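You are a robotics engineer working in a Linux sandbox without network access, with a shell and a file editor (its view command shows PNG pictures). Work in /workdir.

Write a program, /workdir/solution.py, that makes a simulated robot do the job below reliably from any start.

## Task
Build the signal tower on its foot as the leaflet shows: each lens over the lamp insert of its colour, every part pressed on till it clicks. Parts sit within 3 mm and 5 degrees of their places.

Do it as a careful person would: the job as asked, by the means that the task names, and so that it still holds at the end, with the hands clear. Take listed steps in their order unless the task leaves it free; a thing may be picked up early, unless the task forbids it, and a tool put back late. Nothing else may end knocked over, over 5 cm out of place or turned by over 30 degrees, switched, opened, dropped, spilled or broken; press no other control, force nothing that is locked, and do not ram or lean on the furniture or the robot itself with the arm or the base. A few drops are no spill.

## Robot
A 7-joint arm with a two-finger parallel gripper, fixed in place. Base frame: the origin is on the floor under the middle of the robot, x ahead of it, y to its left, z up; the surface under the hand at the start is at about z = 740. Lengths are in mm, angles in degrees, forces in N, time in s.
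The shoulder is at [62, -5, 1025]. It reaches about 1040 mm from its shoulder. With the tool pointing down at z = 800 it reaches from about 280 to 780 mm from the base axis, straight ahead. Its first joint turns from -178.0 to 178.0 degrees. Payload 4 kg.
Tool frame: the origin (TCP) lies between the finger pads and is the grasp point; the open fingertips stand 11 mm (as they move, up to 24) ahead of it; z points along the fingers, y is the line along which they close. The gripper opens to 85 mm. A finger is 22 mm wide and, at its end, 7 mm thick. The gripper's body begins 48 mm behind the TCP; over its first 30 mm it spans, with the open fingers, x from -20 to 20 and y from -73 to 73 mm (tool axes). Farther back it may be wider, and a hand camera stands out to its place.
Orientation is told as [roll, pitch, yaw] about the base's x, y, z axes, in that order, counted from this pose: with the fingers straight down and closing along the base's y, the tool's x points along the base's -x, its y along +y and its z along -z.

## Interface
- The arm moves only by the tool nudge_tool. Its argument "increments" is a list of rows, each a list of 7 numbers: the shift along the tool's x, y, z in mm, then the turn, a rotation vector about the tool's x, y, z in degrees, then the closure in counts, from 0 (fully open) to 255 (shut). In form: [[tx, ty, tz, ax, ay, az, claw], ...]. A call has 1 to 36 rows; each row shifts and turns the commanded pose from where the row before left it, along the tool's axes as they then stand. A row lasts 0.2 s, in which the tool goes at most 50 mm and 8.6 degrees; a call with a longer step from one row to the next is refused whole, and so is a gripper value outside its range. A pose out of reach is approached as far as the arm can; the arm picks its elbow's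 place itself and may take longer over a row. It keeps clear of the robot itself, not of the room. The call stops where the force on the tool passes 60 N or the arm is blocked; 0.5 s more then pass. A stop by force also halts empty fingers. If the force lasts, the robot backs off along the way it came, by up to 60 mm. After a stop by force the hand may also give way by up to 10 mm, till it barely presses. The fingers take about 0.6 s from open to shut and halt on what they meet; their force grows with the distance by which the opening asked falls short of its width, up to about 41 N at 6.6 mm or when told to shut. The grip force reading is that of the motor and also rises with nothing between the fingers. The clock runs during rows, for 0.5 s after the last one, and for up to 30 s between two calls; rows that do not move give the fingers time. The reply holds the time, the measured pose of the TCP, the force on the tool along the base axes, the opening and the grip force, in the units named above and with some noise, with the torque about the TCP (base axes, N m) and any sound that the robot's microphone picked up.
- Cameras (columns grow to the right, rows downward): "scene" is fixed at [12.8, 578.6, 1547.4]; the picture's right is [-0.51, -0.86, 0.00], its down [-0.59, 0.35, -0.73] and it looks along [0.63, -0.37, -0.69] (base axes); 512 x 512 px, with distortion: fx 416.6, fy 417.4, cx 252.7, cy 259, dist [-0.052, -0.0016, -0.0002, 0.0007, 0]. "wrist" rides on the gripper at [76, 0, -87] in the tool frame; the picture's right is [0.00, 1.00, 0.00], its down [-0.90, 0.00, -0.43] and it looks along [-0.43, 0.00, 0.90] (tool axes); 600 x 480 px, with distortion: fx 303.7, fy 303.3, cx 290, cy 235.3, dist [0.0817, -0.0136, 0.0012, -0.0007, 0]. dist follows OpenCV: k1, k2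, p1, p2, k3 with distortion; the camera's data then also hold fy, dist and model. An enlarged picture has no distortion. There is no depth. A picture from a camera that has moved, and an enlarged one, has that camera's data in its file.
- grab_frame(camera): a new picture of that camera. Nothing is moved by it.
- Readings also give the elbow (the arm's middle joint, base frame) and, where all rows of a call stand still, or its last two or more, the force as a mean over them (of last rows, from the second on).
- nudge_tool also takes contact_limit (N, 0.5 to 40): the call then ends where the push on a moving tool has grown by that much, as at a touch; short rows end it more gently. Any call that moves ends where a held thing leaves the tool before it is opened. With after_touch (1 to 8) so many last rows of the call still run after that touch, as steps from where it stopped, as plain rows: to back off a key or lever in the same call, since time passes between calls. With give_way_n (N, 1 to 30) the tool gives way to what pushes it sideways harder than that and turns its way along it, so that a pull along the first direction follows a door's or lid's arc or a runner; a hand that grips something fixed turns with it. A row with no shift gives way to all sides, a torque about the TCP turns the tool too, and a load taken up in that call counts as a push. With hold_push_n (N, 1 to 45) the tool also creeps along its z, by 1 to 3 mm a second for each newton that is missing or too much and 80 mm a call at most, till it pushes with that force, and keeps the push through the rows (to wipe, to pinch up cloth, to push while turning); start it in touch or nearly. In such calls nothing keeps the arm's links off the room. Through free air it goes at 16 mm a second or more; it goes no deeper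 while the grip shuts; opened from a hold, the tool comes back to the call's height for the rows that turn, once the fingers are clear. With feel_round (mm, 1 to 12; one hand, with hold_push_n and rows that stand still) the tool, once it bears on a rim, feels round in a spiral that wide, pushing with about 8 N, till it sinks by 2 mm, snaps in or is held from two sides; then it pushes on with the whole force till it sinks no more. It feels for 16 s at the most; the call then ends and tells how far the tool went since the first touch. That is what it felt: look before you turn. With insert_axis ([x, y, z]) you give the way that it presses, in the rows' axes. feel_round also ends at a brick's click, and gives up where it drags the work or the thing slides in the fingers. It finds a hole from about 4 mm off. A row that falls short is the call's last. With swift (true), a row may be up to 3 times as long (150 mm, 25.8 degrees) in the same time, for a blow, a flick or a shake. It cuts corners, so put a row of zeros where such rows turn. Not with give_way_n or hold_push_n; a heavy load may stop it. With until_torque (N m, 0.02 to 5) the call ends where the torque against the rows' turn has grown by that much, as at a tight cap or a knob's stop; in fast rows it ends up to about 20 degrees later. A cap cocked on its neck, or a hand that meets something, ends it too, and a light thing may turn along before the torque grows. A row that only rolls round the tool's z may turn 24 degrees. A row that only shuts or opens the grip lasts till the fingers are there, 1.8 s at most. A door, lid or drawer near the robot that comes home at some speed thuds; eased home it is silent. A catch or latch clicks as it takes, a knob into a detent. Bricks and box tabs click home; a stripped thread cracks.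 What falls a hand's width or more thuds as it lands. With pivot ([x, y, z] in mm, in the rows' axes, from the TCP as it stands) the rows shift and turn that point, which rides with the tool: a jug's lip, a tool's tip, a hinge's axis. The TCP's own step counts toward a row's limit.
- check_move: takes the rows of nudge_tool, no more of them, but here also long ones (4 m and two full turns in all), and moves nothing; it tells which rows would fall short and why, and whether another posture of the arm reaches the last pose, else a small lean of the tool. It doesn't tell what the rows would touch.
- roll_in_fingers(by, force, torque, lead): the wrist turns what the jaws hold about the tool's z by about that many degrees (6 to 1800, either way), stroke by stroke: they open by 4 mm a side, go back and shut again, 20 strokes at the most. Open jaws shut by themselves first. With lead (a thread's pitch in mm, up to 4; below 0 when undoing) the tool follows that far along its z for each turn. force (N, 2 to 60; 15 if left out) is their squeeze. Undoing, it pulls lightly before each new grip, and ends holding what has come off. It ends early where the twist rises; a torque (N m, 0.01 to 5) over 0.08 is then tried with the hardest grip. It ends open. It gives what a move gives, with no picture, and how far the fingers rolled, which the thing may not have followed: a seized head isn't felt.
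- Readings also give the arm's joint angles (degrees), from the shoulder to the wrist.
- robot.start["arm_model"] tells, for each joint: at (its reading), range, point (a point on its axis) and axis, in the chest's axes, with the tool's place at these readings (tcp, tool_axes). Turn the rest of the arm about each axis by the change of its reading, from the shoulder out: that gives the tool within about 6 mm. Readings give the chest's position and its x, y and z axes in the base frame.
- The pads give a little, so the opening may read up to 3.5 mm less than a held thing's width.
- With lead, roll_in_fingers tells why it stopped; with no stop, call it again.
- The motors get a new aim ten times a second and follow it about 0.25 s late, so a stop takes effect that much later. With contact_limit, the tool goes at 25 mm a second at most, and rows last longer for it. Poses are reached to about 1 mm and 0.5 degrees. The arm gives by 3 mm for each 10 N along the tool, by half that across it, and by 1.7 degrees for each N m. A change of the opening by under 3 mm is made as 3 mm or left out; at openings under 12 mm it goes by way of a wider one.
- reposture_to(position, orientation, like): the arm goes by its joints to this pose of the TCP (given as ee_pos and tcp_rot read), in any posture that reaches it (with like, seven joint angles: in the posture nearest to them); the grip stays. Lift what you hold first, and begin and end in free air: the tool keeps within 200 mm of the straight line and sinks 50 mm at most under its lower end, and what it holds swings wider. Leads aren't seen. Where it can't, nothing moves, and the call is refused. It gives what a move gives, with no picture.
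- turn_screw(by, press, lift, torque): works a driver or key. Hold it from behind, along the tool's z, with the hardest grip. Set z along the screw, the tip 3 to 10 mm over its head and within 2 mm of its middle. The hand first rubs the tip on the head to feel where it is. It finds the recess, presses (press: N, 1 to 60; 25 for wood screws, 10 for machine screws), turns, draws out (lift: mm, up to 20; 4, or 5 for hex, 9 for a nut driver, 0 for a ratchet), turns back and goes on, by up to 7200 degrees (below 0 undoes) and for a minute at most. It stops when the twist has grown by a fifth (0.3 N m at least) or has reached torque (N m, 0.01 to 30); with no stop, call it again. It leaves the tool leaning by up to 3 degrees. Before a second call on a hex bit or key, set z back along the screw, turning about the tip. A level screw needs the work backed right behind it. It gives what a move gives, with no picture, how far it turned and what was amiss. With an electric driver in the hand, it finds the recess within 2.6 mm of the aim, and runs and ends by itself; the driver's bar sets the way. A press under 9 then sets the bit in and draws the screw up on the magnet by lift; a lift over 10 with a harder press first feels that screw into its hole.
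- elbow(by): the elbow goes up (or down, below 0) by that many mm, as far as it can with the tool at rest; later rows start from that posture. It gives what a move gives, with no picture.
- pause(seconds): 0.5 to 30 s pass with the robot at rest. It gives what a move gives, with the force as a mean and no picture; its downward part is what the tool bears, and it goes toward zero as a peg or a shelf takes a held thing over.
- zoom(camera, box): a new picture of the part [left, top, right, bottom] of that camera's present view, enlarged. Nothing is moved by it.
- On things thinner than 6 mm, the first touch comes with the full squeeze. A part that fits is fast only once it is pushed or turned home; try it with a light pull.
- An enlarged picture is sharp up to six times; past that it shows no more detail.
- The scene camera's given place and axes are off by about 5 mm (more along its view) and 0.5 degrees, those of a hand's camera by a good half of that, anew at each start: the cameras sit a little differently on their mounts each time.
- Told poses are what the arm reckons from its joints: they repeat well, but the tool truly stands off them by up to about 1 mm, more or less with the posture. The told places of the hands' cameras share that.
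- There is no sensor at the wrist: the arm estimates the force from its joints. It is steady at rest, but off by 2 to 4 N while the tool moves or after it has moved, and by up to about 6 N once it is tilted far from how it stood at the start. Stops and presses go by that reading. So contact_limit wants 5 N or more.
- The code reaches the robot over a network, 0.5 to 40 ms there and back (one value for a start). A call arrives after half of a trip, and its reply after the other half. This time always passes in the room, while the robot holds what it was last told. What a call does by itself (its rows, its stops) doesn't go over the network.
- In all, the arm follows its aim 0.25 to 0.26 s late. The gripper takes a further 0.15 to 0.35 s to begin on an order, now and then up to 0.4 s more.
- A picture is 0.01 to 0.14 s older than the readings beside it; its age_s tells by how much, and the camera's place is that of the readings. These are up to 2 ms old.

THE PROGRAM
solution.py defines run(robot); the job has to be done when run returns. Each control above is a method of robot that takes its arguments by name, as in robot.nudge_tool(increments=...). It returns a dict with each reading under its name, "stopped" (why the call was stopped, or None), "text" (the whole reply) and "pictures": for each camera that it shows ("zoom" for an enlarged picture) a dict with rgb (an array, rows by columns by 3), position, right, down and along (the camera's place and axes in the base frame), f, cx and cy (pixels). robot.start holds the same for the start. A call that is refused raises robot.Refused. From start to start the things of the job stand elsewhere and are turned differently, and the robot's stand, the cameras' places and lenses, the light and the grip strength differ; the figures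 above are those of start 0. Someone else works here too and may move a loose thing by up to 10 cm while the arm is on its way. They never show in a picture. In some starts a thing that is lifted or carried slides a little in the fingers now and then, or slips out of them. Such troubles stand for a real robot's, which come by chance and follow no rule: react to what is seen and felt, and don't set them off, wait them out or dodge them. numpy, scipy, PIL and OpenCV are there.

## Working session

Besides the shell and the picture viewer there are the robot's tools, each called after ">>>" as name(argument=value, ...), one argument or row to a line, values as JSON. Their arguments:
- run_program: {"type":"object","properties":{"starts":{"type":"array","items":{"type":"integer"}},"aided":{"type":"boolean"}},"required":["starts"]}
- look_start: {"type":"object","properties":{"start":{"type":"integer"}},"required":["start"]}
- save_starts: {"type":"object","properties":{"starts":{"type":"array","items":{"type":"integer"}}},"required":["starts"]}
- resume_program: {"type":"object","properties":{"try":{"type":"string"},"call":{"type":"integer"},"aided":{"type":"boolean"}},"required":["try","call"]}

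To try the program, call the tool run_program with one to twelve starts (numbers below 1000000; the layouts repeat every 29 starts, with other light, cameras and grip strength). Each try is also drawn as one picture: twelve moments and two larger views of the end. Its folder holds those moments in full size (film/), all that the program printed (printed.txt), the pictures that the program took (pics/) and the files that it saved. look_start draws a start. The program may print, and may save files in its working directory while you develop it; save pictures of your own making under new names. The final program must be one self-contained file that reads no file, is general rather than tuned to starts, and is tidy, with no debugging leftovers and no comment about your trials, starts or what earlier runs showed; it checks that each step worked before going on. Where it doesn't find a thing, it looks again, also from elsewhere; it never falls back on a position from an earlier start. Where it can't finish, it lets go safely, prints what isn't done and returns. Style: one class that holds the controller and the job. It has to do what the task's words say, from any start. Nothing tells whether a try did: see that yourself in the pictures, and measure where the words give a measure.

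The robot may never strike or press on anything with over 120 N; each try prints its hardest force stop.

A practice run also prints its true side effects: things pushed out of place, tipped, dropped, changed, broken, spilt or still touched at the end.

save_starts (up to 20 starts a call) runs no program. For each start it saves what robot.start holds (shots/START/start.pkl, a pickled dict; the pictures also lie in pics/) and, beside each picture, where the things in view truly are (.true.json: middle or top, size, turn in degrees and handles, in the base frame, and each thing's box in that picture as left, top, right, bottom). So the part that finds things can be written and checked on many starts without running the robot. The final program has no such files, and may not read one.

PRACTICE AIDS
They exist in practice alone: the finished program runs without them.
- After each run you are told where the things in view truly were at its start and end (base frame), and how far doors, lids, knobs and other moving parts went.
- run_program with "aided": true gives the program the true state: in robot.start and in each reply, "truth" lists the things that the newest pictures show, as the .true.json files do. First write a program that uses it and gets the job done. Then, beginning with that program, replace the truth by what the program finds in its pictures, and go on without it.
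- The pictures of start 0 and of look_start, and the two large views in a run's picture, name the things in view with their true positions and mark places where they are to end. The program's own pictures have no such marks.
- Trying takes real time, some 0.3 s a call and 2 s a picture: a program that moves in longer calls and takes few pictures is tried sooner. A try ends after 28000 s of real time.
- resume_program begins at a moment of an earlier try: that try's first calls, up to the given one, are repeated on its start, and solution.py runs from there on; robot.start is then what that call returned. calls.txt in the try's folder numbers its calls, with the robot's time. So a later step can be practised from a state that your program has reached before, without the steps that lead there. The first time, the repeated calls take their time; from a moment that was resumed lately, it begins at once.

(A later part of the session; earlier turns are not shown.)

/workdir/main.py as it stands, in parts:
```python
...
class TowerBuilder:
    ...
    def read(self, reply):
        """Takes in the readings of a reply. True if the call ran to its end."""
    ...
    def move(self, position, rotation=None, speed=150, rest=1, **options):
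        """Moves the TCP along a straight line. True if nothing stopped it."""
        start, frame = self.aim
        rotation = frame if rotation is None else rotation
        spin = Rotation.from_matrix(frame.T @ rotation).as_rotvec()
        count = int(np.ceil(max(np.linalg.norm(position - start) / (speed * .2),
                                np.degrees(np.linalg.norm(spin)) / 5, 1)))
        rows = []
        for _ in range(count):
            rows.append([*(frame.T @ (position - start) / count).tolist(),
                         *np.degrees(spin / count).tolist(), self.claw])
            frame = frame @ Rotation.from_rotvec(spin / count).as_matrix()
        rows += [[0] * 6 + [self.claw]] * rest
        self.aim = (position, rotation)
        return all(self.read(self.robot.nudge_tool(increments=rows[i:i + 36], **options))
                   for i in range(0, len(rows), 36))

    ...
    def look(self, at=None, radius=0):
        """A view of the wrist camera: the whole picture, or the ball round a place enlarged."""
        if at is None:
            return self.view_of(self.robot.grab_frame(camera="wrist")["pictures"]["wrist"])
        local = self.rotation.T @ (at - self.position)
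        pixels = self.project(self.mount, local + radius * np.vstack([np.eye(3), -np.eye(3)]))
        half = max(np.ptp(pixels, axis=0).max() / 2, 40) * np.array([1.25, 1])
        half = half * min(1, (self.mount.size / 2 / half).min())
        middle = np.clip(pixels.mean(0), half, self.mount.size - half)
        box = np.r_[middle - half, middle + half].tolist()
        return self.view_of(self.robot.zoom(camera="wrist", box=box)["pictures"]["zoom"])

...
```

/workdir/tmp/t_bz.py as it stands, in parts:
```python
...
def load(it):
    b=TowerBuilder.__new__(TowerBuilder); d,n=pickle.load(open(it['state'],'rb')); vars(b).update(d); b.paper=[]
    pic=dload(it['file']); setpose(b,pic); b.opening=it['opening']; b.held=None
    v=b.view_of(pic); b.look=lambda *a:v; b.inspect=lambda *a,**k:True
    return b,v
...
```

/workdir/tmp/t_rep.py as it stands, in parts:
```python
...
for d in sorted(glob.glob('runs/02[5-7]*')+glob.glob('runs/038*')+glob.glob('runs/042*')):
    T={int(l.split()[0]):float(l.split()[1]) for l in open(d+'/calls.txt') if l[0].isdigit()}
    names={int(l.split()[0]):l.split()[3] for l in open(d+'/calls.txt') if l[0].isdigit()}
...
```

>>> run_program(
  starts=[174,175,176,177,178,40213,51877,63002,77419,80555,91234,123457],
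  aided=false,
)

```text
start 174: the program ran to its end; ended at 616 s after 420 calls; force stops 0; side effects: none; picture: runs/046_start174/film.png
truly, at the start (base frame, mm): blue lamp insert middle [573.0, 230.0, 750.0], turned -118.0 degrees; blue tower lens middle [495.0, 408.0, 765.0], turned 66.0 degrees; green lamp insert middle [730.0, -92.0, 750.0], turned -19.0 degrees; green tower lens middle [505.0, 239.0, 765.0], turned -67.0 degrees; orange lamp insert middle [686.0, 261.0, 758.0], turned -108.0 degrees; orange tower lens middle [679.0, 625.0, 765.0], turned -111.0 degrees; red lamp insert middle [517.0, 89.0, 750.0], turned 118.0 degrees; red tower lens middle [652.0, 510.0, 765.0], turned -79.0 degrees; black tower buzzer middle [699.0, 171.0, 758.0], turned 99.0 degrees; grey tower cap middle [792.0, 59.0, 749.0], turned -37.0 degrees; insert holder middle [610.0, 60.0, 748.0], turned -90.0 degrees
truly, at the end (base frame, mm): blue tower lens middle [640.0, 300.0, 811.0], turned 46.0 degrees; green tower lens middle [640.0, 300.0, 854.0], turned -69.0 degrees; orange tower lens middle [640.0, 300.0, 898.0], turned 174.0 degrees; red tower lens middle [640.0, 300.0, 941.0], turned -95.0 degrees; black tower buzzer middle [640.0, 300.0, 977.0], turned 113.0 degrees; grey tower cap middle [640.0, 300.0, 999.0], turned -7.0 degrees; insert holder middle [610.0, 60.0, 748.0], turned -90.0 degrees
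The tower is built; every part has clicked home.

start 175: the program ran to its end; ended at 597 s after 418 calls; force stops 0; side effects: none; picture: runs/046_start175/film.png
truly, at the start (base frame, mm): blue lamp insert middle [524.0, -90.0, 750.0], turned 53.0 degrees; blue tower lens middle [643.0, 525.0, 765.0], turned 77.0 degrees; green lamp insert middle [743.0, 91.0, 750.0], turned -23.0 degrees; green tower lens middle [416.0, 427.0, 765.0], turned 153.0 degrees; orange lamp insert middle [443.0, 209.0, 750.0], turned -8.0 degrees; orange tower lens middle [652.0, 658.0, 765.0], turned 34.0 degrees; red lamp insert middle [726.0, -40.0, 750.0], turned -108.0 degrees; red tower lens middle [437.0, 532.0, 765.0], turned -152.0 degrees; black tower buzzer middle [465.0, 319.0, 758.0], turned -54.0 degrees; grey tower cap middle [750.0, 185.0, 749.0], turned 67.0 degrees; insert holder middle [560.0, 110.0, 748.0], turned -90.0 degrees
truly, at the end (base frame, mm): blue tower lens middle [590.0, 350.0, 811.0], turned 63.0 degrees; green tower lens middle [590.0, 350.0, 854.0], turned 124.0 degrees; orange tower lens middle [590.0, 350.0, 898.0], turned -41.0 degrees; red tower lens middle [590.0, 350.0, 941.0], turned 179.0 degrees; black tower buzzer middle [590.0, 350.0, 977.0], turned -68.0 degrees; grey tower cap middle [590.0, 350.0, 999.0], turned 83.0 degrees; insert holder middle [560.0, 110.0, 748.0], turned -90.0 degrees
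The tower is built; every part has clicked home.

start 176: the program ran to its end; ended at 626 s after 419 calls; force stops 0; side effects: none; picture: runs/046_start176/film.png
truly, at the start (base frame, mm): blue lamp insert middle [518.0, -123.0, 750.0], turned -31.0 degrees; blue tower lens middle [585.0, 275.0, 765.0], turned -80.0 degrees; green lamp insert middle [561.0, 178.0, 750.0], turned 45.0 degrees; green tower lens middle [726.0, -47.0, 765.0], turned -137.0 degrees; orange lamp insert middle [638.0, -358.0, 750.0], turned -107.0 degrees; orange tower lens middle [488.0, 50.0, 765.0], turned 87.0 degrees; red lamp insert middle [504.0, -367.0, 750.0], turned -63.0 degrees; red tower lens middle [605.0, 104.0, 765.0], turned 88.0 degrees; black tower buzzer middle [428.0, -290.0, 758.0], turned -100.0 degrees; grey tower cap middle [484.0, -54.0, 749.0], turned 74.0 degrees; insert holder middle [560.0, -290.0, 748.0], turned -90.0 degrees
truly, at the end (base frame, mm): blue tower lens middle [590.0, -50.0, 811.0], turned -108.0 degrees; green tower lens middle [590.0, -50.0, 854.0], turned -134.0 degrees; orange tower lens middle [590.0, -50.0, 897.0], turned 87.0 degrees; red tower lens middle [590.0, -50.0, 941.0], turned 75.0 degrees; black tower buzzer middle [590.0, -50.0, 977.0], turned -52.0 degrees; grey tower cap middle [590.0, -50.0, 998.0], turned 28.0 degrees
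The tower is built; every part has clicked home.

start 177: the program ran to its end; ended at 580 s after 409 calls; force stops 0; side effects: none; picture: runs/046_start177/film.png
truly, at the start (base frame, mm): blue lamp insert middle [678.0, 95.0, 750.0], turned -84.0 degrees; blue tower lens middle [763.0, 102.0, 765.0], turned -87.0 degrees; green lamp insert middle [568.0, -48.0, 750.0], turned 78.0 degrees; green tower lens middle [691.0, -96.0, 765.0], turned -51.0 degrees; orange lamp insert middle [644.0, -388.0, 750.0], turned -104.0 degrees; orange tower lens middle [464.0, 291.0, 765.0], turned 136.0 degrees; red lamp insert middle [663.0, -196.0, 750.0], turned 35.0 degrees; red tower lens middle [440.0, 133.0, 765.0], turned 31.0 degrees; black tower buzzer middle [606.0, 181.0, 758.0], turned -6.0 degrees; grey tower cap middle [795.0, -124.0, 749.0], turned -168.0 degrees
truly, at the end (base frame, mm): blue tower lens middle [590.0, 50.0, 811.0], turned -103.0 degrees; green tower lens middle [590.0, 50.0, 854.0], turned -37.0 degrees; orange tower lens middle [590.0, 50.0, 898.0], turned 91.0 degrees; red tower lens middle [590.0, 50.0, 941.0], turned 15.0 degrees; black tower buzzer middle [590.0, 50.0, 977.0], turned -21.0 degrees; grey tower cap middle [590.0, 50.0, 999.0], turned -146.0 degrees; insert holder middle [560.0, -190.0, 748.0], turned -90.0 degrees
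The tower is built; every part has clicked home.

start 178: the program ran to its end; ended at 596 s after 398 calls; force stops 0; side effects: none; picture: runs/046_start178/film.png
truly, at the start (base frame, mm): blue lamp insert middle [532.0, -222.0, 750.0], turned 162.0 degrees; blue tower lens middle [751.0, 349.0, 765.0], turned 80.0 degrees; green lamp insert middle [688.0, 117.0, 750.0], turned 161.0 degrees; green tower lens middle [530.0, 337.0, 765.0], turned -129.0 degrees; orange lamp insert middle [689.0, -119.0, 750.0], turned 142.0 degrees; orange tower lens middle [612.0, 504.0, 765.0], turned 10.0 degrees; red lamp insert middle [748.0, 77.0, 750.0], turned 82.0 degrees; red tower lens middle [637.0, 370.0, 765.0], turned -157.0 degrees; black tower buzzer middle [636.0, 233.0, 758.0], turned 74.0 degrees; grey tower cap middle [363.0, -1.0, 749.0], turned -92.0 degrees
truly, at the end (base frame, mm): blue tower lens middle [590.0, 150.0, 811.0], turned 61.0 degrees; green tower lens middle [590.0, 150.0, 854.0], turned -147.0 degrees; orange tower lens middle [590.0, 150.0, 898.0], turned -22.0 degrees; red tower lens middle [590.0, 150.0, 941.0], turned -173.0 degrees; black tower buzzer middle [590.0, 150.0, 977.0], turned 44.0 degrees; grey tower cap middle [590.0, 150.0, 999.0], turned -122.0 degrees; insert holder middle [560.0, -90.0, 748.0], turned -90.0 degrees
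The tower is built; every part has clicked home.

start 40213: the program ran to its end; ended at 625 s after 432 calls; force stops 0; side effects: none; picture: runs/046_start40213/film.png
truly, at the start (base frame, mm): blue lamp insert middle [428.0, -117.0, 750.0], turned -137.0 degrees; blue tower lens middle [627.0, 234.0, 765.0], turned 148.0 degrees; green lamp insert middle [775.0, 140.0, 750.0], turned -161.0 degrees; green tower lens middle [540.0, 17.0, 765.0], turned 179.0 degrees; orange lamp insert middle [472.0, 15.0, 750.0], turned 158.0 degrees; orange tower lens middle [580.0, 121.0, 765.0], turned -178.0 degrees; red lamp insert middle [820.0, -52.0, 750.0], turned -2.0 degrees; red tower lens middle [698.0, 149.0, 765.0], turned -92.0 degrees; black tower buzzer middle [685.0, -167.0, 758.0], turned 22.0 degrees; grey tower cap middle [749.0, -430.0, 749.0], turned -60.0 degrees
truly, at the end (base frame, mm): blue tower lens middle [640.0, 0.0, 811.0], turned 117.0 degrees; green tower lens middle [640.0, 0.0, 854.0], turned 165.0 degrees; orange tower lens middle [640.0, 0.0, 898.0], turned 166.0 degrees; red tower lens middle [640.0, 0.0, 941.0], turned -105.0 degrees; black tower buzzer middle [640.0, 0.0, 977.0], turned 40.0 degrees; grey tower cap middle [640.0, 0.0, 999.0], turned -30.0 degrees
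The tower is built; every part has clicked home.

start 51877: the program ran to its end; ended at 599 s after 416 calls; force stops 0; side effects: none; picture: runs/046_start51877/film.png
truly, at the start (base frame, mm): blue lamp insert middle [580.0, -332.0, 750.0], turned -121.0 degrees; blue tower lens middle [849.0, -39.0, 765.0], turned -163.0 degrees; green lamp insert middle [796.0, -133.0, 750.0], turned 110.0 degrees; green tower lens middle [601.0, -101.0, 765.0], turned -157.0 degrees; orange lamp insert middle [266.0, -352.0, 750.0], turned -46.0 degrees; orange tower lens middle [706.0, -351.0, 765.0], turned -155.0 degrees; red lamp insert middle [635.0, -405.0, 750.0], turned -3.0 degrees; red tower lens middle [643.0, -16.0, 765.0], turned 46.0 degrees; black tower buzzer middle [510.0, -169.0, 758.0], turned -77.0 degrees; grey tower cap middle [545.0, -426.0, 749.0], turned 27.0 degrees
truly, at the end (base frame, mm): blue tower lens middle [594.0, -240.0, 811.0], turned 150.0 degrees; green tower lens middle [594.0, -240.0, 854.0], turned -171.0 degrees; orange tower lens middle [594.0, -240.0, 897.0], turned -157.0 degrees; red tower lens middle [594.0, -240.0, 941.0], turned 15.0 degrees; black tower buzzer middle [594.0, -240.0, 977.0], turned -122.0 degrees; grey tower cap middle [594.0, -240.0, 998.0], turned 43.0 degrees; insert holder middle [403.0, -389.0, 748.0], turned -135.0 degrees
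The tower is built; every part has clicked home.

start 63002: the program ran to its end; ended at 603 s after 393 calls; force stops 0; side effects: none; picture: runs/046_start63002/film.png
truly, at the start (base frame, mm): blue lamp insert middle [502.0, -265.0, 750.0], turned -123.0 degrees; blue tower lens middle [944.0, -211.0, 765.0], turned 67.0 degrees; green lamp insert middle [588.0, -356.0, 750.0], turned -101.0 degrees; green tower lens middle [662.0, -113.0, 765.0], turned -110.0 degrees; orange lamp insert middle [440.0, -201.0, 750.0], turned -22.0 degrees; orange tower lens middle [784.0, -246.0, 765.0], turned 71.0 degrees; red lamp insert middle [481.0, -164.0, 750.0], turned 148.0 degrees; red tower lens middle [941.0, -74.0, 765.0], turned -167.0 degrees; black tower buzzer middle [342.0, -385.0, 758.0], turned -104.0 degrees; grey tower cap middle [664.0, -480.0, 749.0], turned 129.0 degrees; insert holder middle [474.0, -389.0, 748.0], turned -135.0 degrees
truly, at the end (base frame, mm): blue tower lens middle [665.0, -240.0, 811.0], turned -9.0 degrees; green tower lens middle [665.0, -240.0, 854.0], turned -110.0 degrees; orange tower lens middle [665.0, -240.0, 898.0], turned 88.0 degrees; red tower lens middle [665.0, -240.0, 941.0], turned -154.0 degrees; black tower buzzer middle [665.0, -240.0, 977.0], turned -27.0 degrees; grey tower cap middle [665.0, -240.0, 999.0], turned 157.0 degrees
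The tower is built; every part has clicked home.

start 77419: the program ran to its end; ended at 608 s after 399 calls; force stops 0; side effects: none; picture: runs/046_start77419/film.png
truly, at the start (base frame, mm): blue lamp insert middle [273.0, -323.0, 750.0], turned 143.0 degrees; blue tower lens middle [726.0, -299.0, 765.0], turned 87.0 degrees; green lamp insert middle [254.0, -403.0, 750.0], turned 46.0 degrees; green tower lens middle [727.0, 37.0, 765.0], turned -29.0 degrees; orange lamp insert middle [392.0, -179.0, 750.0], turned -159.0 degrees; orange tower lens middle [894.0, -38.0, 765.0], turned -152.0 degrees; red lamp insert middle [588.0, -381.0, 750.0], turned 53.0 degrees; red tower lens middle [871.0, -216.0, 765.0], turned 53.0 degrees; black tower buzzer middle [487.0, -158.0, 758.0], turned -122.0 degrees; grey tower cap middle [662.0, -411.0, 749.0], turned 121.0 degrees; insert holder middle [403.0, -389.0, 748.0], turned -135.0 degrees
truly, at the end (base frame, mm): blue tower lens middle [594.0, -240.0, 811.0], turned 86.0 degrees; green tower lens middle [594.0, -240.0, 854.0], turned -59.0 degrees; orange tower lens middle [594.0, -240.0, 897.0], turned -136.0 degrees; red tower lens middle [594.0, -240.0, 941.0], turned 8.0 degrees; black tower buzzer middle [594.0, -240.0, 977.0], turned -137.0 degrees; grey tower cap middle [594.0, -240.0, 998.0], turned 115.0 degrees; insert holder middle [403.0, -389.0, 748.0], turned -135.0 degrees
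The tower is built; every part has clicked home.

start 80555: the program ran to its end; ended at 634 s after 433 calls; force stops 0; side effects: none; picture: runs/046_start80555/film.png
truly, at the start (base frame, mm): blue lamp insert middle [645.0, -6.0, 750.0], turned -129.0 degrees; blue tower lens middle [711.0, 281.0, 765.0], turned -67.0 degrees; green lamp insert middle [776.0, 48.0, 750.0], turned -71.0 degrees; green tower lens middle [731.0, 150.0, 765.0], turned 29.0 degrees; orange lamp insert middle [456.0, -21.0, 750.0], turned -88.0 degrees; orange tower lens middle [715.0, 374.0, 765.0], turned 100.0 degrees; red lamp insert middle [501.0, 170.0, 750.0], turned 111.0 degrees; red tower lens middle [445.0, 332.0, 765.0], turned 42.0 degrees; black tower buzzer middle [594.0, 232.0, 758.0], turned -5.0 degrees; grey tower cap middle [517.0, 71.0, 749.0], turned -125.0 degrees
truly, at the end (base frame, mm): blue tower lens middle [640.0, 100.0, 811.0], turned -86.0 degrees; green tower lens middle [640.0, 100.0, 854.0], turned 30.0 degrees; orange tower lens middle [640.0, 100.0, 897.0], turned 97.0 degrees; red tower lens middle [640.0, 100.0, 941.0], turned 8.0 degrees; black tower buzzer middle [640.0, 100.0, 977.0], turned -21.0 degrees; grey tower cap middle [640.0, 100.0, 999.0], turned -87.0 degrees; insert holder middle [610.0, -140.0, 748.0], turned -90.0 degrees
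The grey cap slipped out of the fingers.
The tower is built; every part has clicked home.

start 91234: the program ran to its end; ended at 603 s after 420 calls; force stops 0; side effects: none; picture: runs/046_start91234/film.png
truly, at the start (base frame, mm): blue lamp insert middle [573.0, 230.0, 750.0], turned -118.0 degrees; blue tower lens middle [495.0, 408.0, 765.0], turned 66.0 degrees; green lamp insert middle [730.0, -92.0, 750.0], turned -19.0 degrees; green tower lens middle [505.0, 239.0, 765.0], turned -67.0 degrees; orange lamp insert middle [686.0, 261.0, 758.0], turned -108.0 degrees; orange tower lens middle [679.0, 625.0, 765.0], turned -111.0 degrees; red lamp insert middle [517.0, 89.0, 750.0], turned 118.0 degrees; red tower lens middle [652.0, 510.0, 765.0], turned -79.0 degrees; black tower buzzer middle [699.0, 171.0, 758.0], turned 99.0 degrees; grey tower cap middle [792.0, 59.0, 749.0], turned -37.0 degrees; insert holder middle [610.0, 60.0, 748.0], turned -90.0 degrees
truly, at the end (base frame, mm): blue tower lens middle [640.0, 300.0, 811.0], turned 44.0 degrees; green tower lens middle [640.0, 300.0, 854.0], turned -69.0 degrees; orange tower lens middle [640.0, 300.0, 898.0], turned 174.0 degrees; red tower lens middle [640.0, 300.0, 941.0], turned -94.0 degrees; black tower buzzer middle [640.0, 300.0, 977.0], turned 115.0 degrees; grey tower cap middle [640.0, 300.0, 999.0], turned -7.0 degrees
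The tower is built; every part has clicked home.

start 123457: the program ran to its end; ended at 611 s after 409 calls; force stops 0; side effects: none; picture: runs/046_start123457/film.png
truly, at the start (base frame, mm): blue lamp insert middle [532.0, -222.0, 750.0], turned 162.0 degrees; blue tower lens middle [751.0, 349.0, 765.0], turned 80.0 degrees; green lamp insert middle [688.0, 117.0, 750.0], turned 161.0 degrees; green tower lens middle [530.0, 337.0, 765.0], turned -129.0 degrees; orange lamp insert middle [689.0, -119.0, 750.0], turned 142.0 degrees; orange tower lens middle [612.0, 504.0, 765.0], turned 10.0 degrees; red lamp insert middle [748.0, 77.0, 750.0], turned 82.0 degrees; red tower lens middle [637.0, 370.0, 765.0], turned -157.0 degrees; black tower buzzer middle [636.0, 233.0, 758.0], turned 74.0 degrees; grey tower cap middle [363.0, -1.0, 749.0], turned -92.0 degrees; insert holder middle [560.0, -90.0, 748.0], turned -90.0 degrees
truly, at the end (base frame, mm): blue tower lens middle [590.0, 150.0, 811.0], turned 61.0 degrees; green tower lens middle [590.0, 150.0, 854.0], turned -145.0 degrees; orange tower lens middle [590.0, 150.0, 898.0], turned -22.0 degrees; red tower lens middle [590.0, 150.0, 941.0], turned -173.0 degrees; black tower buzzer middle [590.0, 150.0, 977.0], turned 44.0 degrees; grey tower cap middle [590.0, 150.0, 999.0], turned -121.0 degrees; insert holder middle [560.0, -90.0, 748.0], turned -90.0 degrees
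The tower is built; every part has clicked home.
```

```bash
cd /workdir && cmp main.py solution.py && cmp solution.py runs/046_start80555/solution.py && echo same && python - <<'E'
from PIL import Image
import glob
fs=sorted(glob.glob('runs/045_start*/film/11_*.png'))+sorted(glob.glob('runs/046_start*/film/11_*.png'))
print([f.split('/')[1] for f in fs])
W=300
m=Image.new('RGB',(6*W,4*W))
for i,f in enumerate(fs):
    m.paste(Image.open(f).convert('RGB').crop((120,0,520,400)).resize((W,W),Image.LANCZOS),((i%6)*W,(i//6)*W))
m.save('tmp/ends045_046.png')
E
cat runs/04[56]_start*/printed.txt | sort | uniq -c
```

```text
same
['045_start162', '045_start163', '045_start164', '045_start165', '045_start166', '045_start167', '045_start168', '045_start169', '045_start170', '045_start171', '045_start172', '045_start173', '046_start123457', '046_start174', '046_start175', '046_start176', '046_start177', '046_start178', '046_start40213', '046_start51877', '046_start63002', '046_start77419', '046_start80555', '046_start91234']
      1 The grey cap slipped out of the fingers.
     24 The tower is built; every part has clicked home.
```

View /workdir/tmp/ends045_046.png

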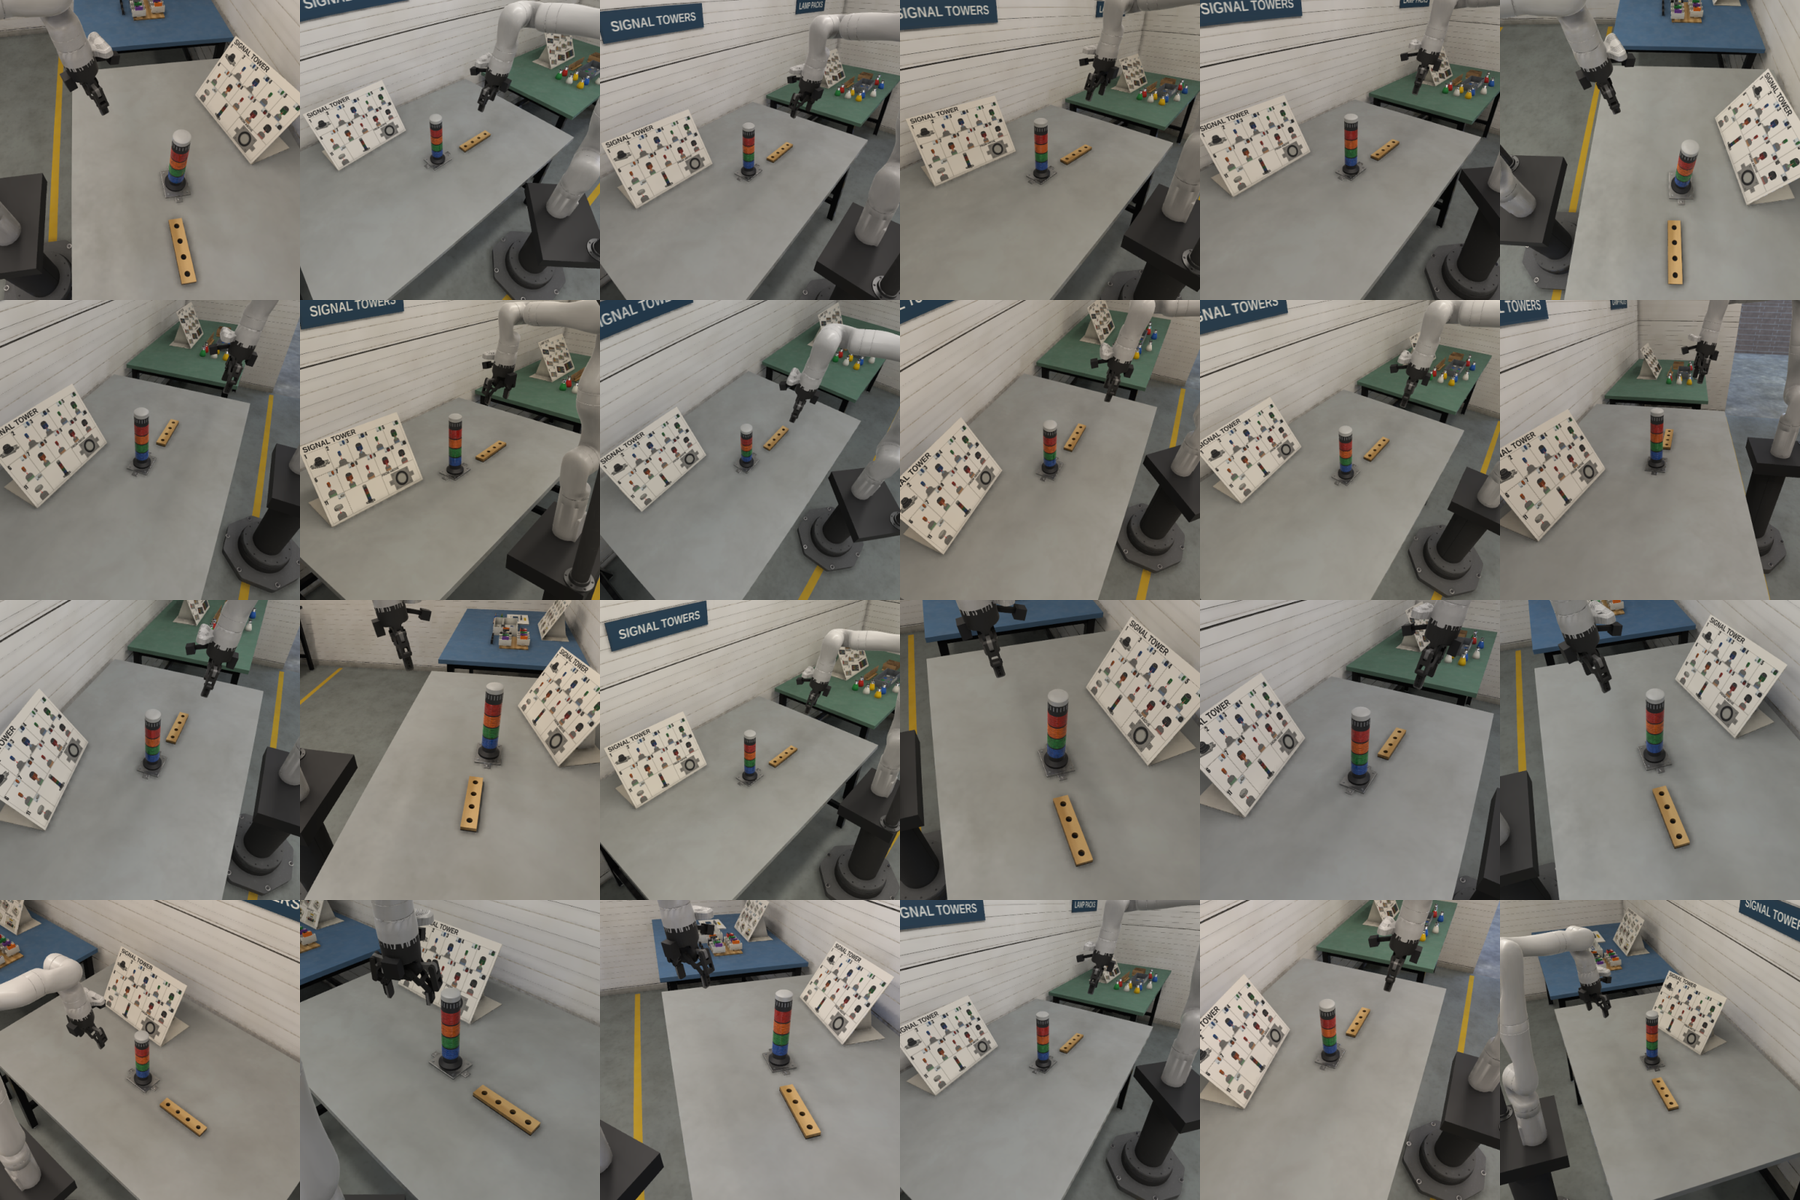

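View /workdir/runs/046_start80555/film.png

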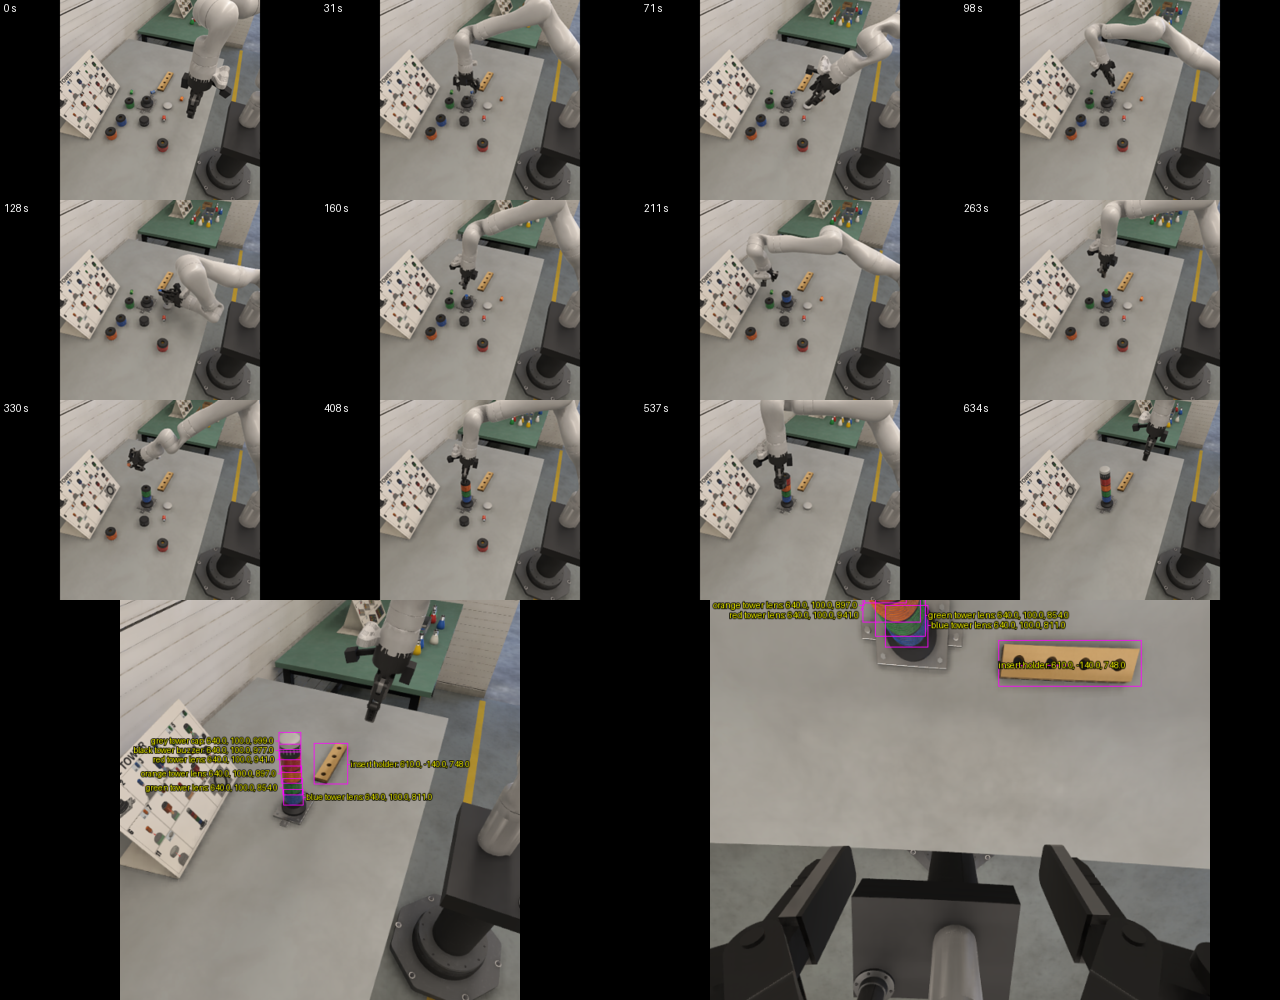

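```bash
cd /workdir && cat > tmp/t_ins.py <<'E'
import glob, json, numpy as np, cv2, sys
feet={162:(640,100),163:(594,-240),164:(640,0),165:(590,150),166:(665,-170),167:(640,100),168:(690,250),169:(590,-50),170:(594,-240),171:(629,-205),172:(300,-590),173:(250,-590),
174:(640,300),175:(590,350),176:(590,-50),177:(590,50),178:(590,150),40213:(640,0),51877:(594,-240),63002:(665,-240),77419:(594,-240),80555:(640,100),91234:(640,300),123457:(590,150)}
W=130; M=np.zeros((8*W,12*W,3),np.uint8)
for n,(st,xy) in enumerate(feet.items()):
    d=glob.glob(f'runs/04[56]_start{st}')[0]
    js=sorted(glob.glob(d+'/pics/*.json'),key=lambda f:int(f.split('/')[-1].split('_')[0]))
    for lv in range(4):
        p=np.array([*xy,800.5+43.2*lv]); best=None
        for f in js:
            c=json.load(open(f))
            if np.any(c.get('dist',[0])): continue
            l=np.array([c['right'],c['down'],c['along']])@(p-c['position'])
            if l[2]<60 or l[2]>220: continue
            im=None
            px=l[:2]/l[2]*c['f']+[c['cx'],c['cy']]
            e=np.linalg.norm(px-[300,240])*l[2]/c['f']
            if best is None or e<best[0]: best=(e,f,px,c['f']/l[2])
        e,f,px,s=best; im=cv2.imread(f.replace('.json','.png')); h=int(36*s)
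        crop=cv2.getRectSubPix(im,(2*h,2*h),tuple(map(float,px)))
        crop=cv2.resize(crop,(W,W),interpolation=cv2.INTER_AREA)
        if lv==0: cv2.putText(crop,str(st),(2,14),0,.45,(0,255,255),1)
        r,cn=(n//12)*4+lv,n%12
        M[r*W:(r+1)*W,cn*W:(cn+1)*W]=crop
cv2.imwrite('tmp/inserts.png',M)
E
python tmp/t_ins.py
```

```text
(no output)
```

View /workdir/tmp/inserts.png

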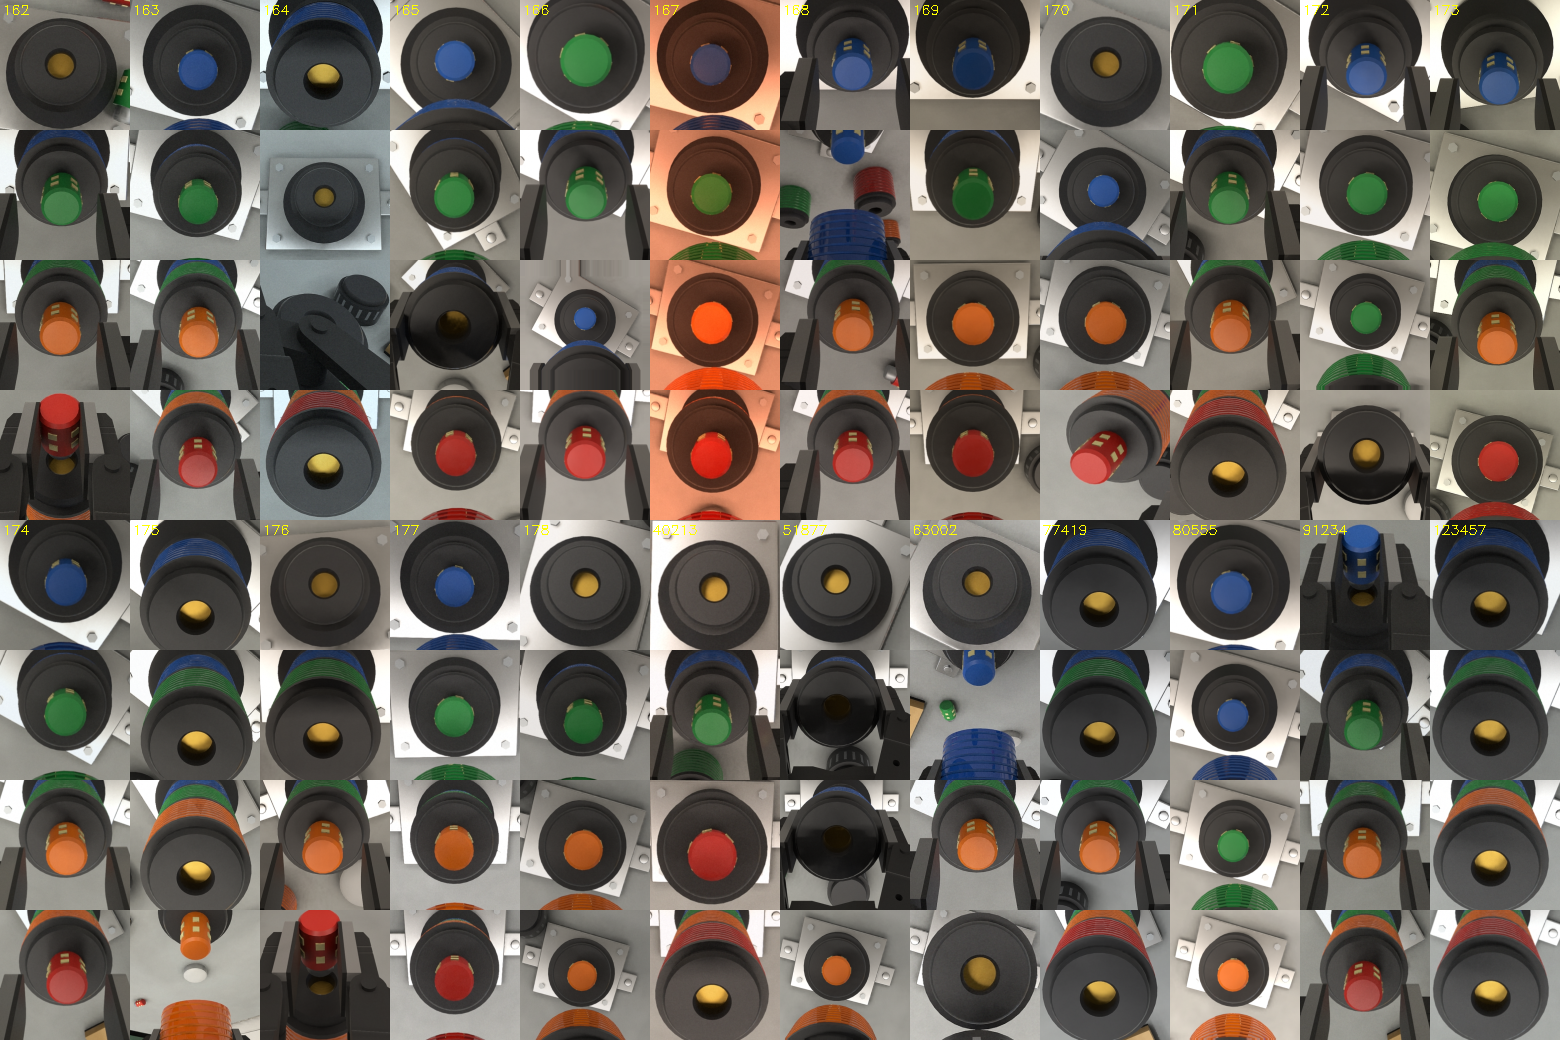

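```bash
cd /workdir && cat > tmp/t_ins2.py <<'E'
import glob, json, numpy as np, cv2
exec(open('tmp/t_ins.py').read().split('W=130')[0])
W=130; M=np.zeros((8*W,12*W,3),np.uint8)
for n,(st,xy) in enumerate(feet.items()):
    d=glob.glob(f'runs/04[56]_start{st}')[0]
    calls=[l.split()[3] if len(l.split())>3 else '' for l in open(d+'/calls.txt') if l[0].isdigit()]
    js=sorted(glob.glob(d+'/pics/*.json'),key=lambda f:int(f.split('/')[-1].split('_')[0]))[2:]
    idx=[i for i,c in enumerate(calls) if c in('zoom','grab_frame')]
    assert len(idx)==len(js),(st,len(idx),len(js))
    press=[f for i,f in zip(idx,js) if calls[i]=='zoom' and calls[i+1:i+7]==['nudge_tool']*6]
    out=[]
    for f in press:
        c=json.load(open(f)); R=np.array([c['right'],c['down'],c['along']])
        ray=R.T@[(300-c['cx'])/c['f'],(240-c['cy'])/c['f'],1]; e=np.array(c['position'])
        t=(np.array(xy)-e[:2])@ray[:2]/(ray[:2]@ray[:2]); p=e+t*ray
        out.append((f,p[2],np.linalg.norm(p[:2]-xy),e[2]))
    print(st,len(out),[int(o[3]) for o in out])
    if len(out)==10:
        for lv in range(4):
            im=cv2.imread(out[2*lv][0].replace('.json','.png')); h,w=im.shape[:2]
            crop=cv2.resize(im[:,(w-h)//2:(w+h)//2],(W,W),interpolation=cv2.INTER_AREA)
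            if lv==0: cv2.putText(crop,str(st),(2,14),0,.45,(0,255,255),1)
            r,cn=(n//12)*4+lv,n%12
            M[r*W:(r+1)*W,cn*W:(cn+1)*W]=crop
cv2.imwrite('tmp/inserts.png',M)
E
python tmp/t_ins2.py
```

```text
162 10 [973, 991, 1016, 1034, 1059, 1077, 1102, 1120, 1149, 1162]
163 10 [972, 990, 1015, 1033, 1058, 1077, 1101, 1120, 1149, 1161]
164 11 [972, 990, 973, 1016, 1034, 1059, 1077, 1103, 1120, 1149, 1162]
165 10 [973, 990, 1016, 1033, 1058, 1076, 1101, 1119, 1149, 1161]
166 10 [973, 990, 1016, 1034, 1058, 1076, 1102, 1119, 1150, 1161]
167 10 [973, 991, 1016, 1034, 1058, 1077, 1102, 1120, 1150, 1162]
168 11 [973, 991, 1016, 1034, 1018, 1059, 1077, 1102, 1120, 1160, 1172]
169 10 [972, 991, 1016, 1034, 1060, 1077, 1102, 1119, 1150, 1162]
170 10 [974, 992, 1017, 1034, 1060, 1078, 1102, 1121, 1151, 1164]
171 10 [972, 991, 1016, 1034, 1059, 1077, 1102, 1120, 1150, 1162]
172 10 [973, 991, 1015, 1033, 1058, 1076, 1102, 1118, 1149, 1161]
173 10 [973, 991, 1016, 1033, 1059, 1077, 1102, 1120, 1150, 1162]
174 10 [973, 992, 1016, 1034, 1060, 1077, 1102, 1120, 1150, 1162]
175 10 [972, 990, 1014, 1034, 1058, 1075, 1102, 1119, 1149, 1161]
176 10 [973, 991, 1017, 1034, 1059, 1076, 1102, 1120, 1150, 1162]
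177 10 [973, 991, 1016, 1034, 1059, 1077, 1102, 1120, 1150, 1163]
178 10 [973, 990, 1016, 1034, 1059, 1077, 1101, 1120, 1150, 1162]
40213 11 [973, 991, 848, 1016, 1035, 1059, 1077, 1102, 1120, 1150, 1162]
51877 10 [972, 991, 1015, 1034, 1058, 1076, 1102, 1119, 1150, 1161]
63002 10 [973, 990, 1016, 1034, 1059, 1076, 1101, 1119, 1150, 1162]
77419 10 [973, 990, 1016, 1034, 1059, 1077, 1101, 1120, 1150, 1162]
80555 10 [973, 991, 1016, 1034, 1059, 1077, 1102, 1120, 1150, 1162]
91234 10 [973, 991, 1016, 1035, 1059, 1077, 1102, 1121, 1150, 1162]
123457 10 [973, 991, 1016, 1034, 1059, 1077, 1102, 1120, 1150, 1162]
```

```bash
cd /workdir && sed -i 's/^    if len(out)==10:/    if st in(164,168,40213):\n        x=out.pop({164:2,168:4,40213:2}[st]); k=js.index(x[0]); print("   extra",x[0],idx[k]+1,calls[idx[k]-3:idx[k]+12]); EX.append(js[k-2:k+3])\n    if len(out)==10:/; s/^W=130;/EX=[]; W=130;/' tmp/t_ins2.py && cat >> tmp/t_ins2.py <<'E'
cv2.imwrite('tmp/extra.png',np.vstack([np.hstack([cv2.resize(cv2.imread(f.replace('.json','.png')),(280,224)) for f in row]) for row in EX]))
E
python tmp/t_ins2.py | grep extra
```

```text
   extra runs/045_start164/pics/206_zoom.json 172 ['nudge_tool', 'zoom', 'nudge_tool', 'zoom', 'nudge_tool', 'nudge_tool', 'nudge_tool', 'nudge_tool', 'nudge_tool', 'nudge_tool', 'reposture_to', 'reposture_to', 'nudge_tool', 'zoom', 'nudge_tool']
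   extra runs/045_start168/pics/242_zoom.json 206 ['nudge_tool', 'zoom', 'nudge_tool', 'zoom', 'nudge_tool', 'nudge_tool', 'nudge_tool', 'nudge_tool', 'nudge_tool', 'nudge_tool', 'reposture_to', 'nudge_tool', 'zoom', 'nudge_tool', 'nudge_tool']
   extra runs/046_start40213/pics/166_zoom.json 134 ['nudge_tool', 'zoom', 'nudge_tool', 'zoom', 'nudge_tool', 'nudge_tool', 'nudge_tool', 'nudge_tool', 'nudge_tool', 'nudge_tool', 'reposture_to', 'reposture_to', 'nudge_tool', 'grab_frame', 'zoom']
```

View /workdir/tmp/inserts.png

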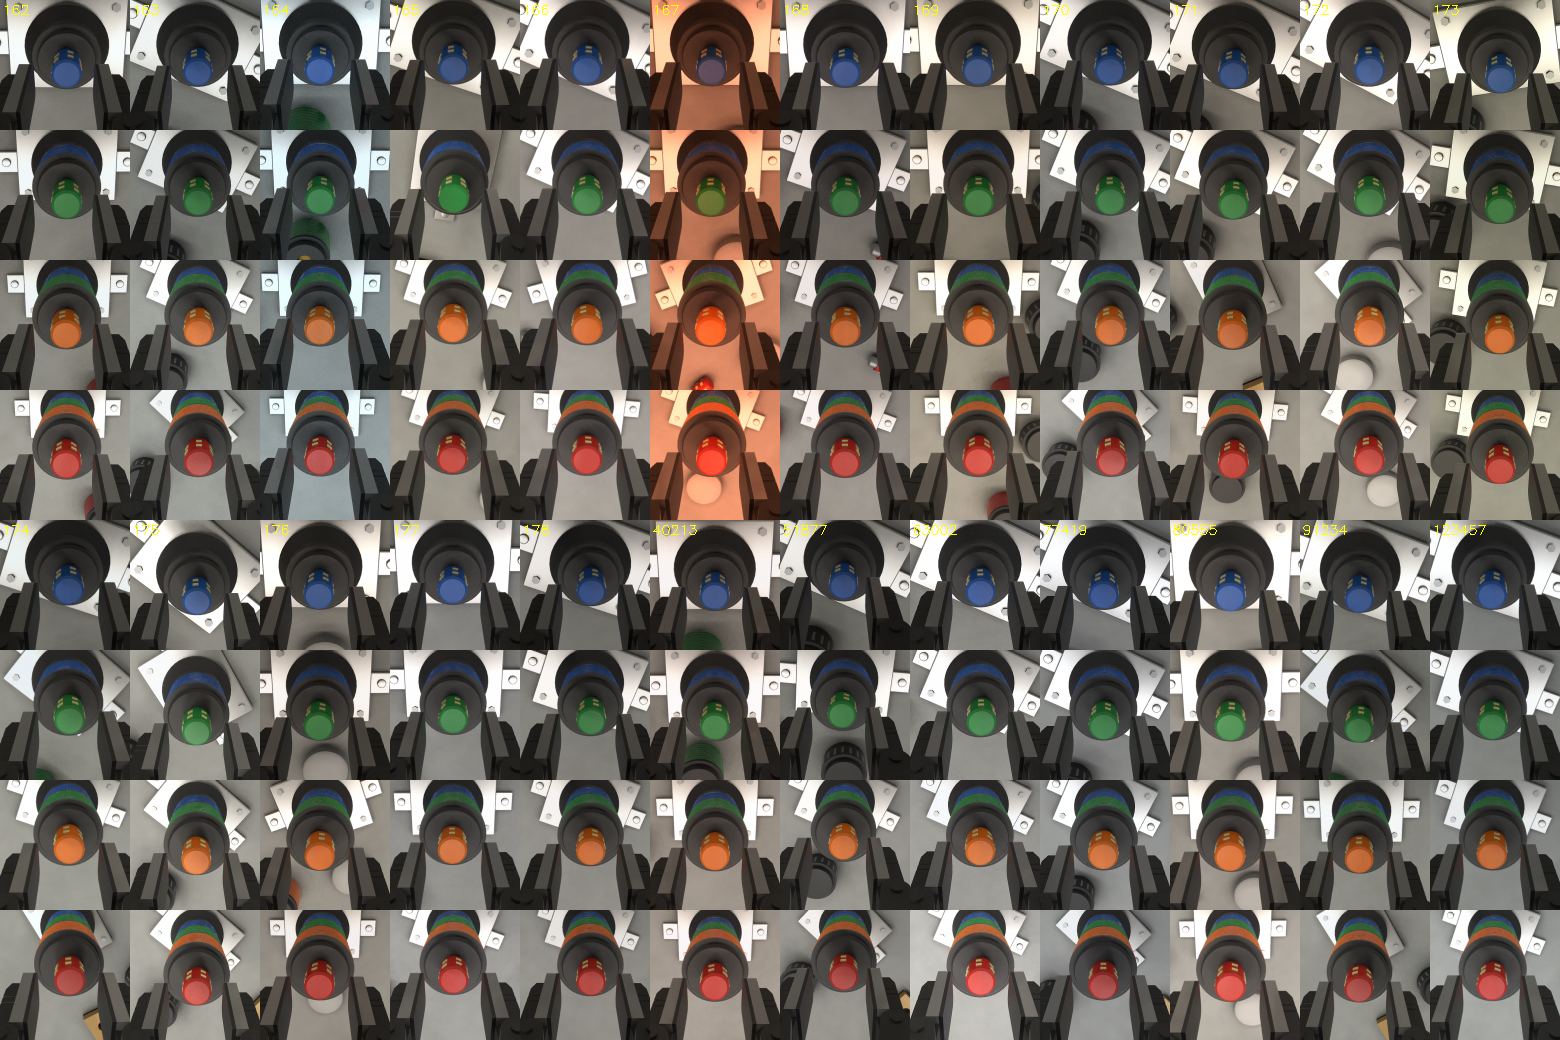

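View /workdir/tmp/extra.png

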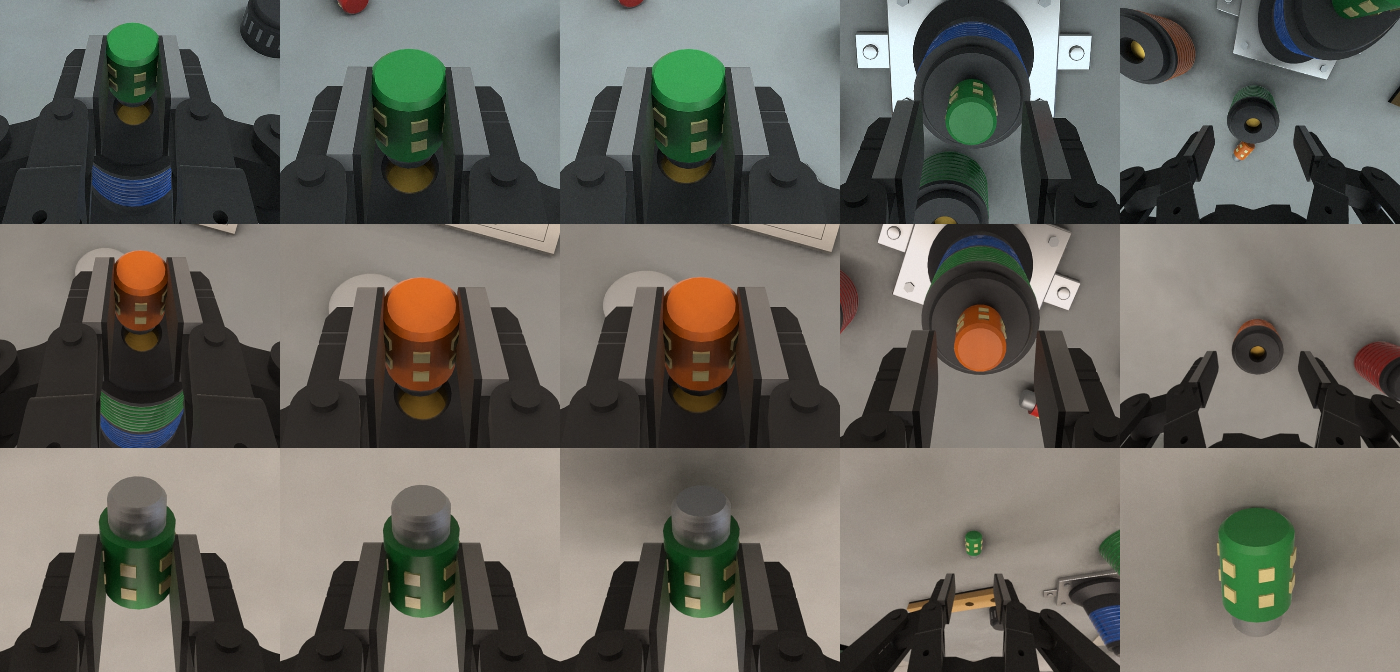

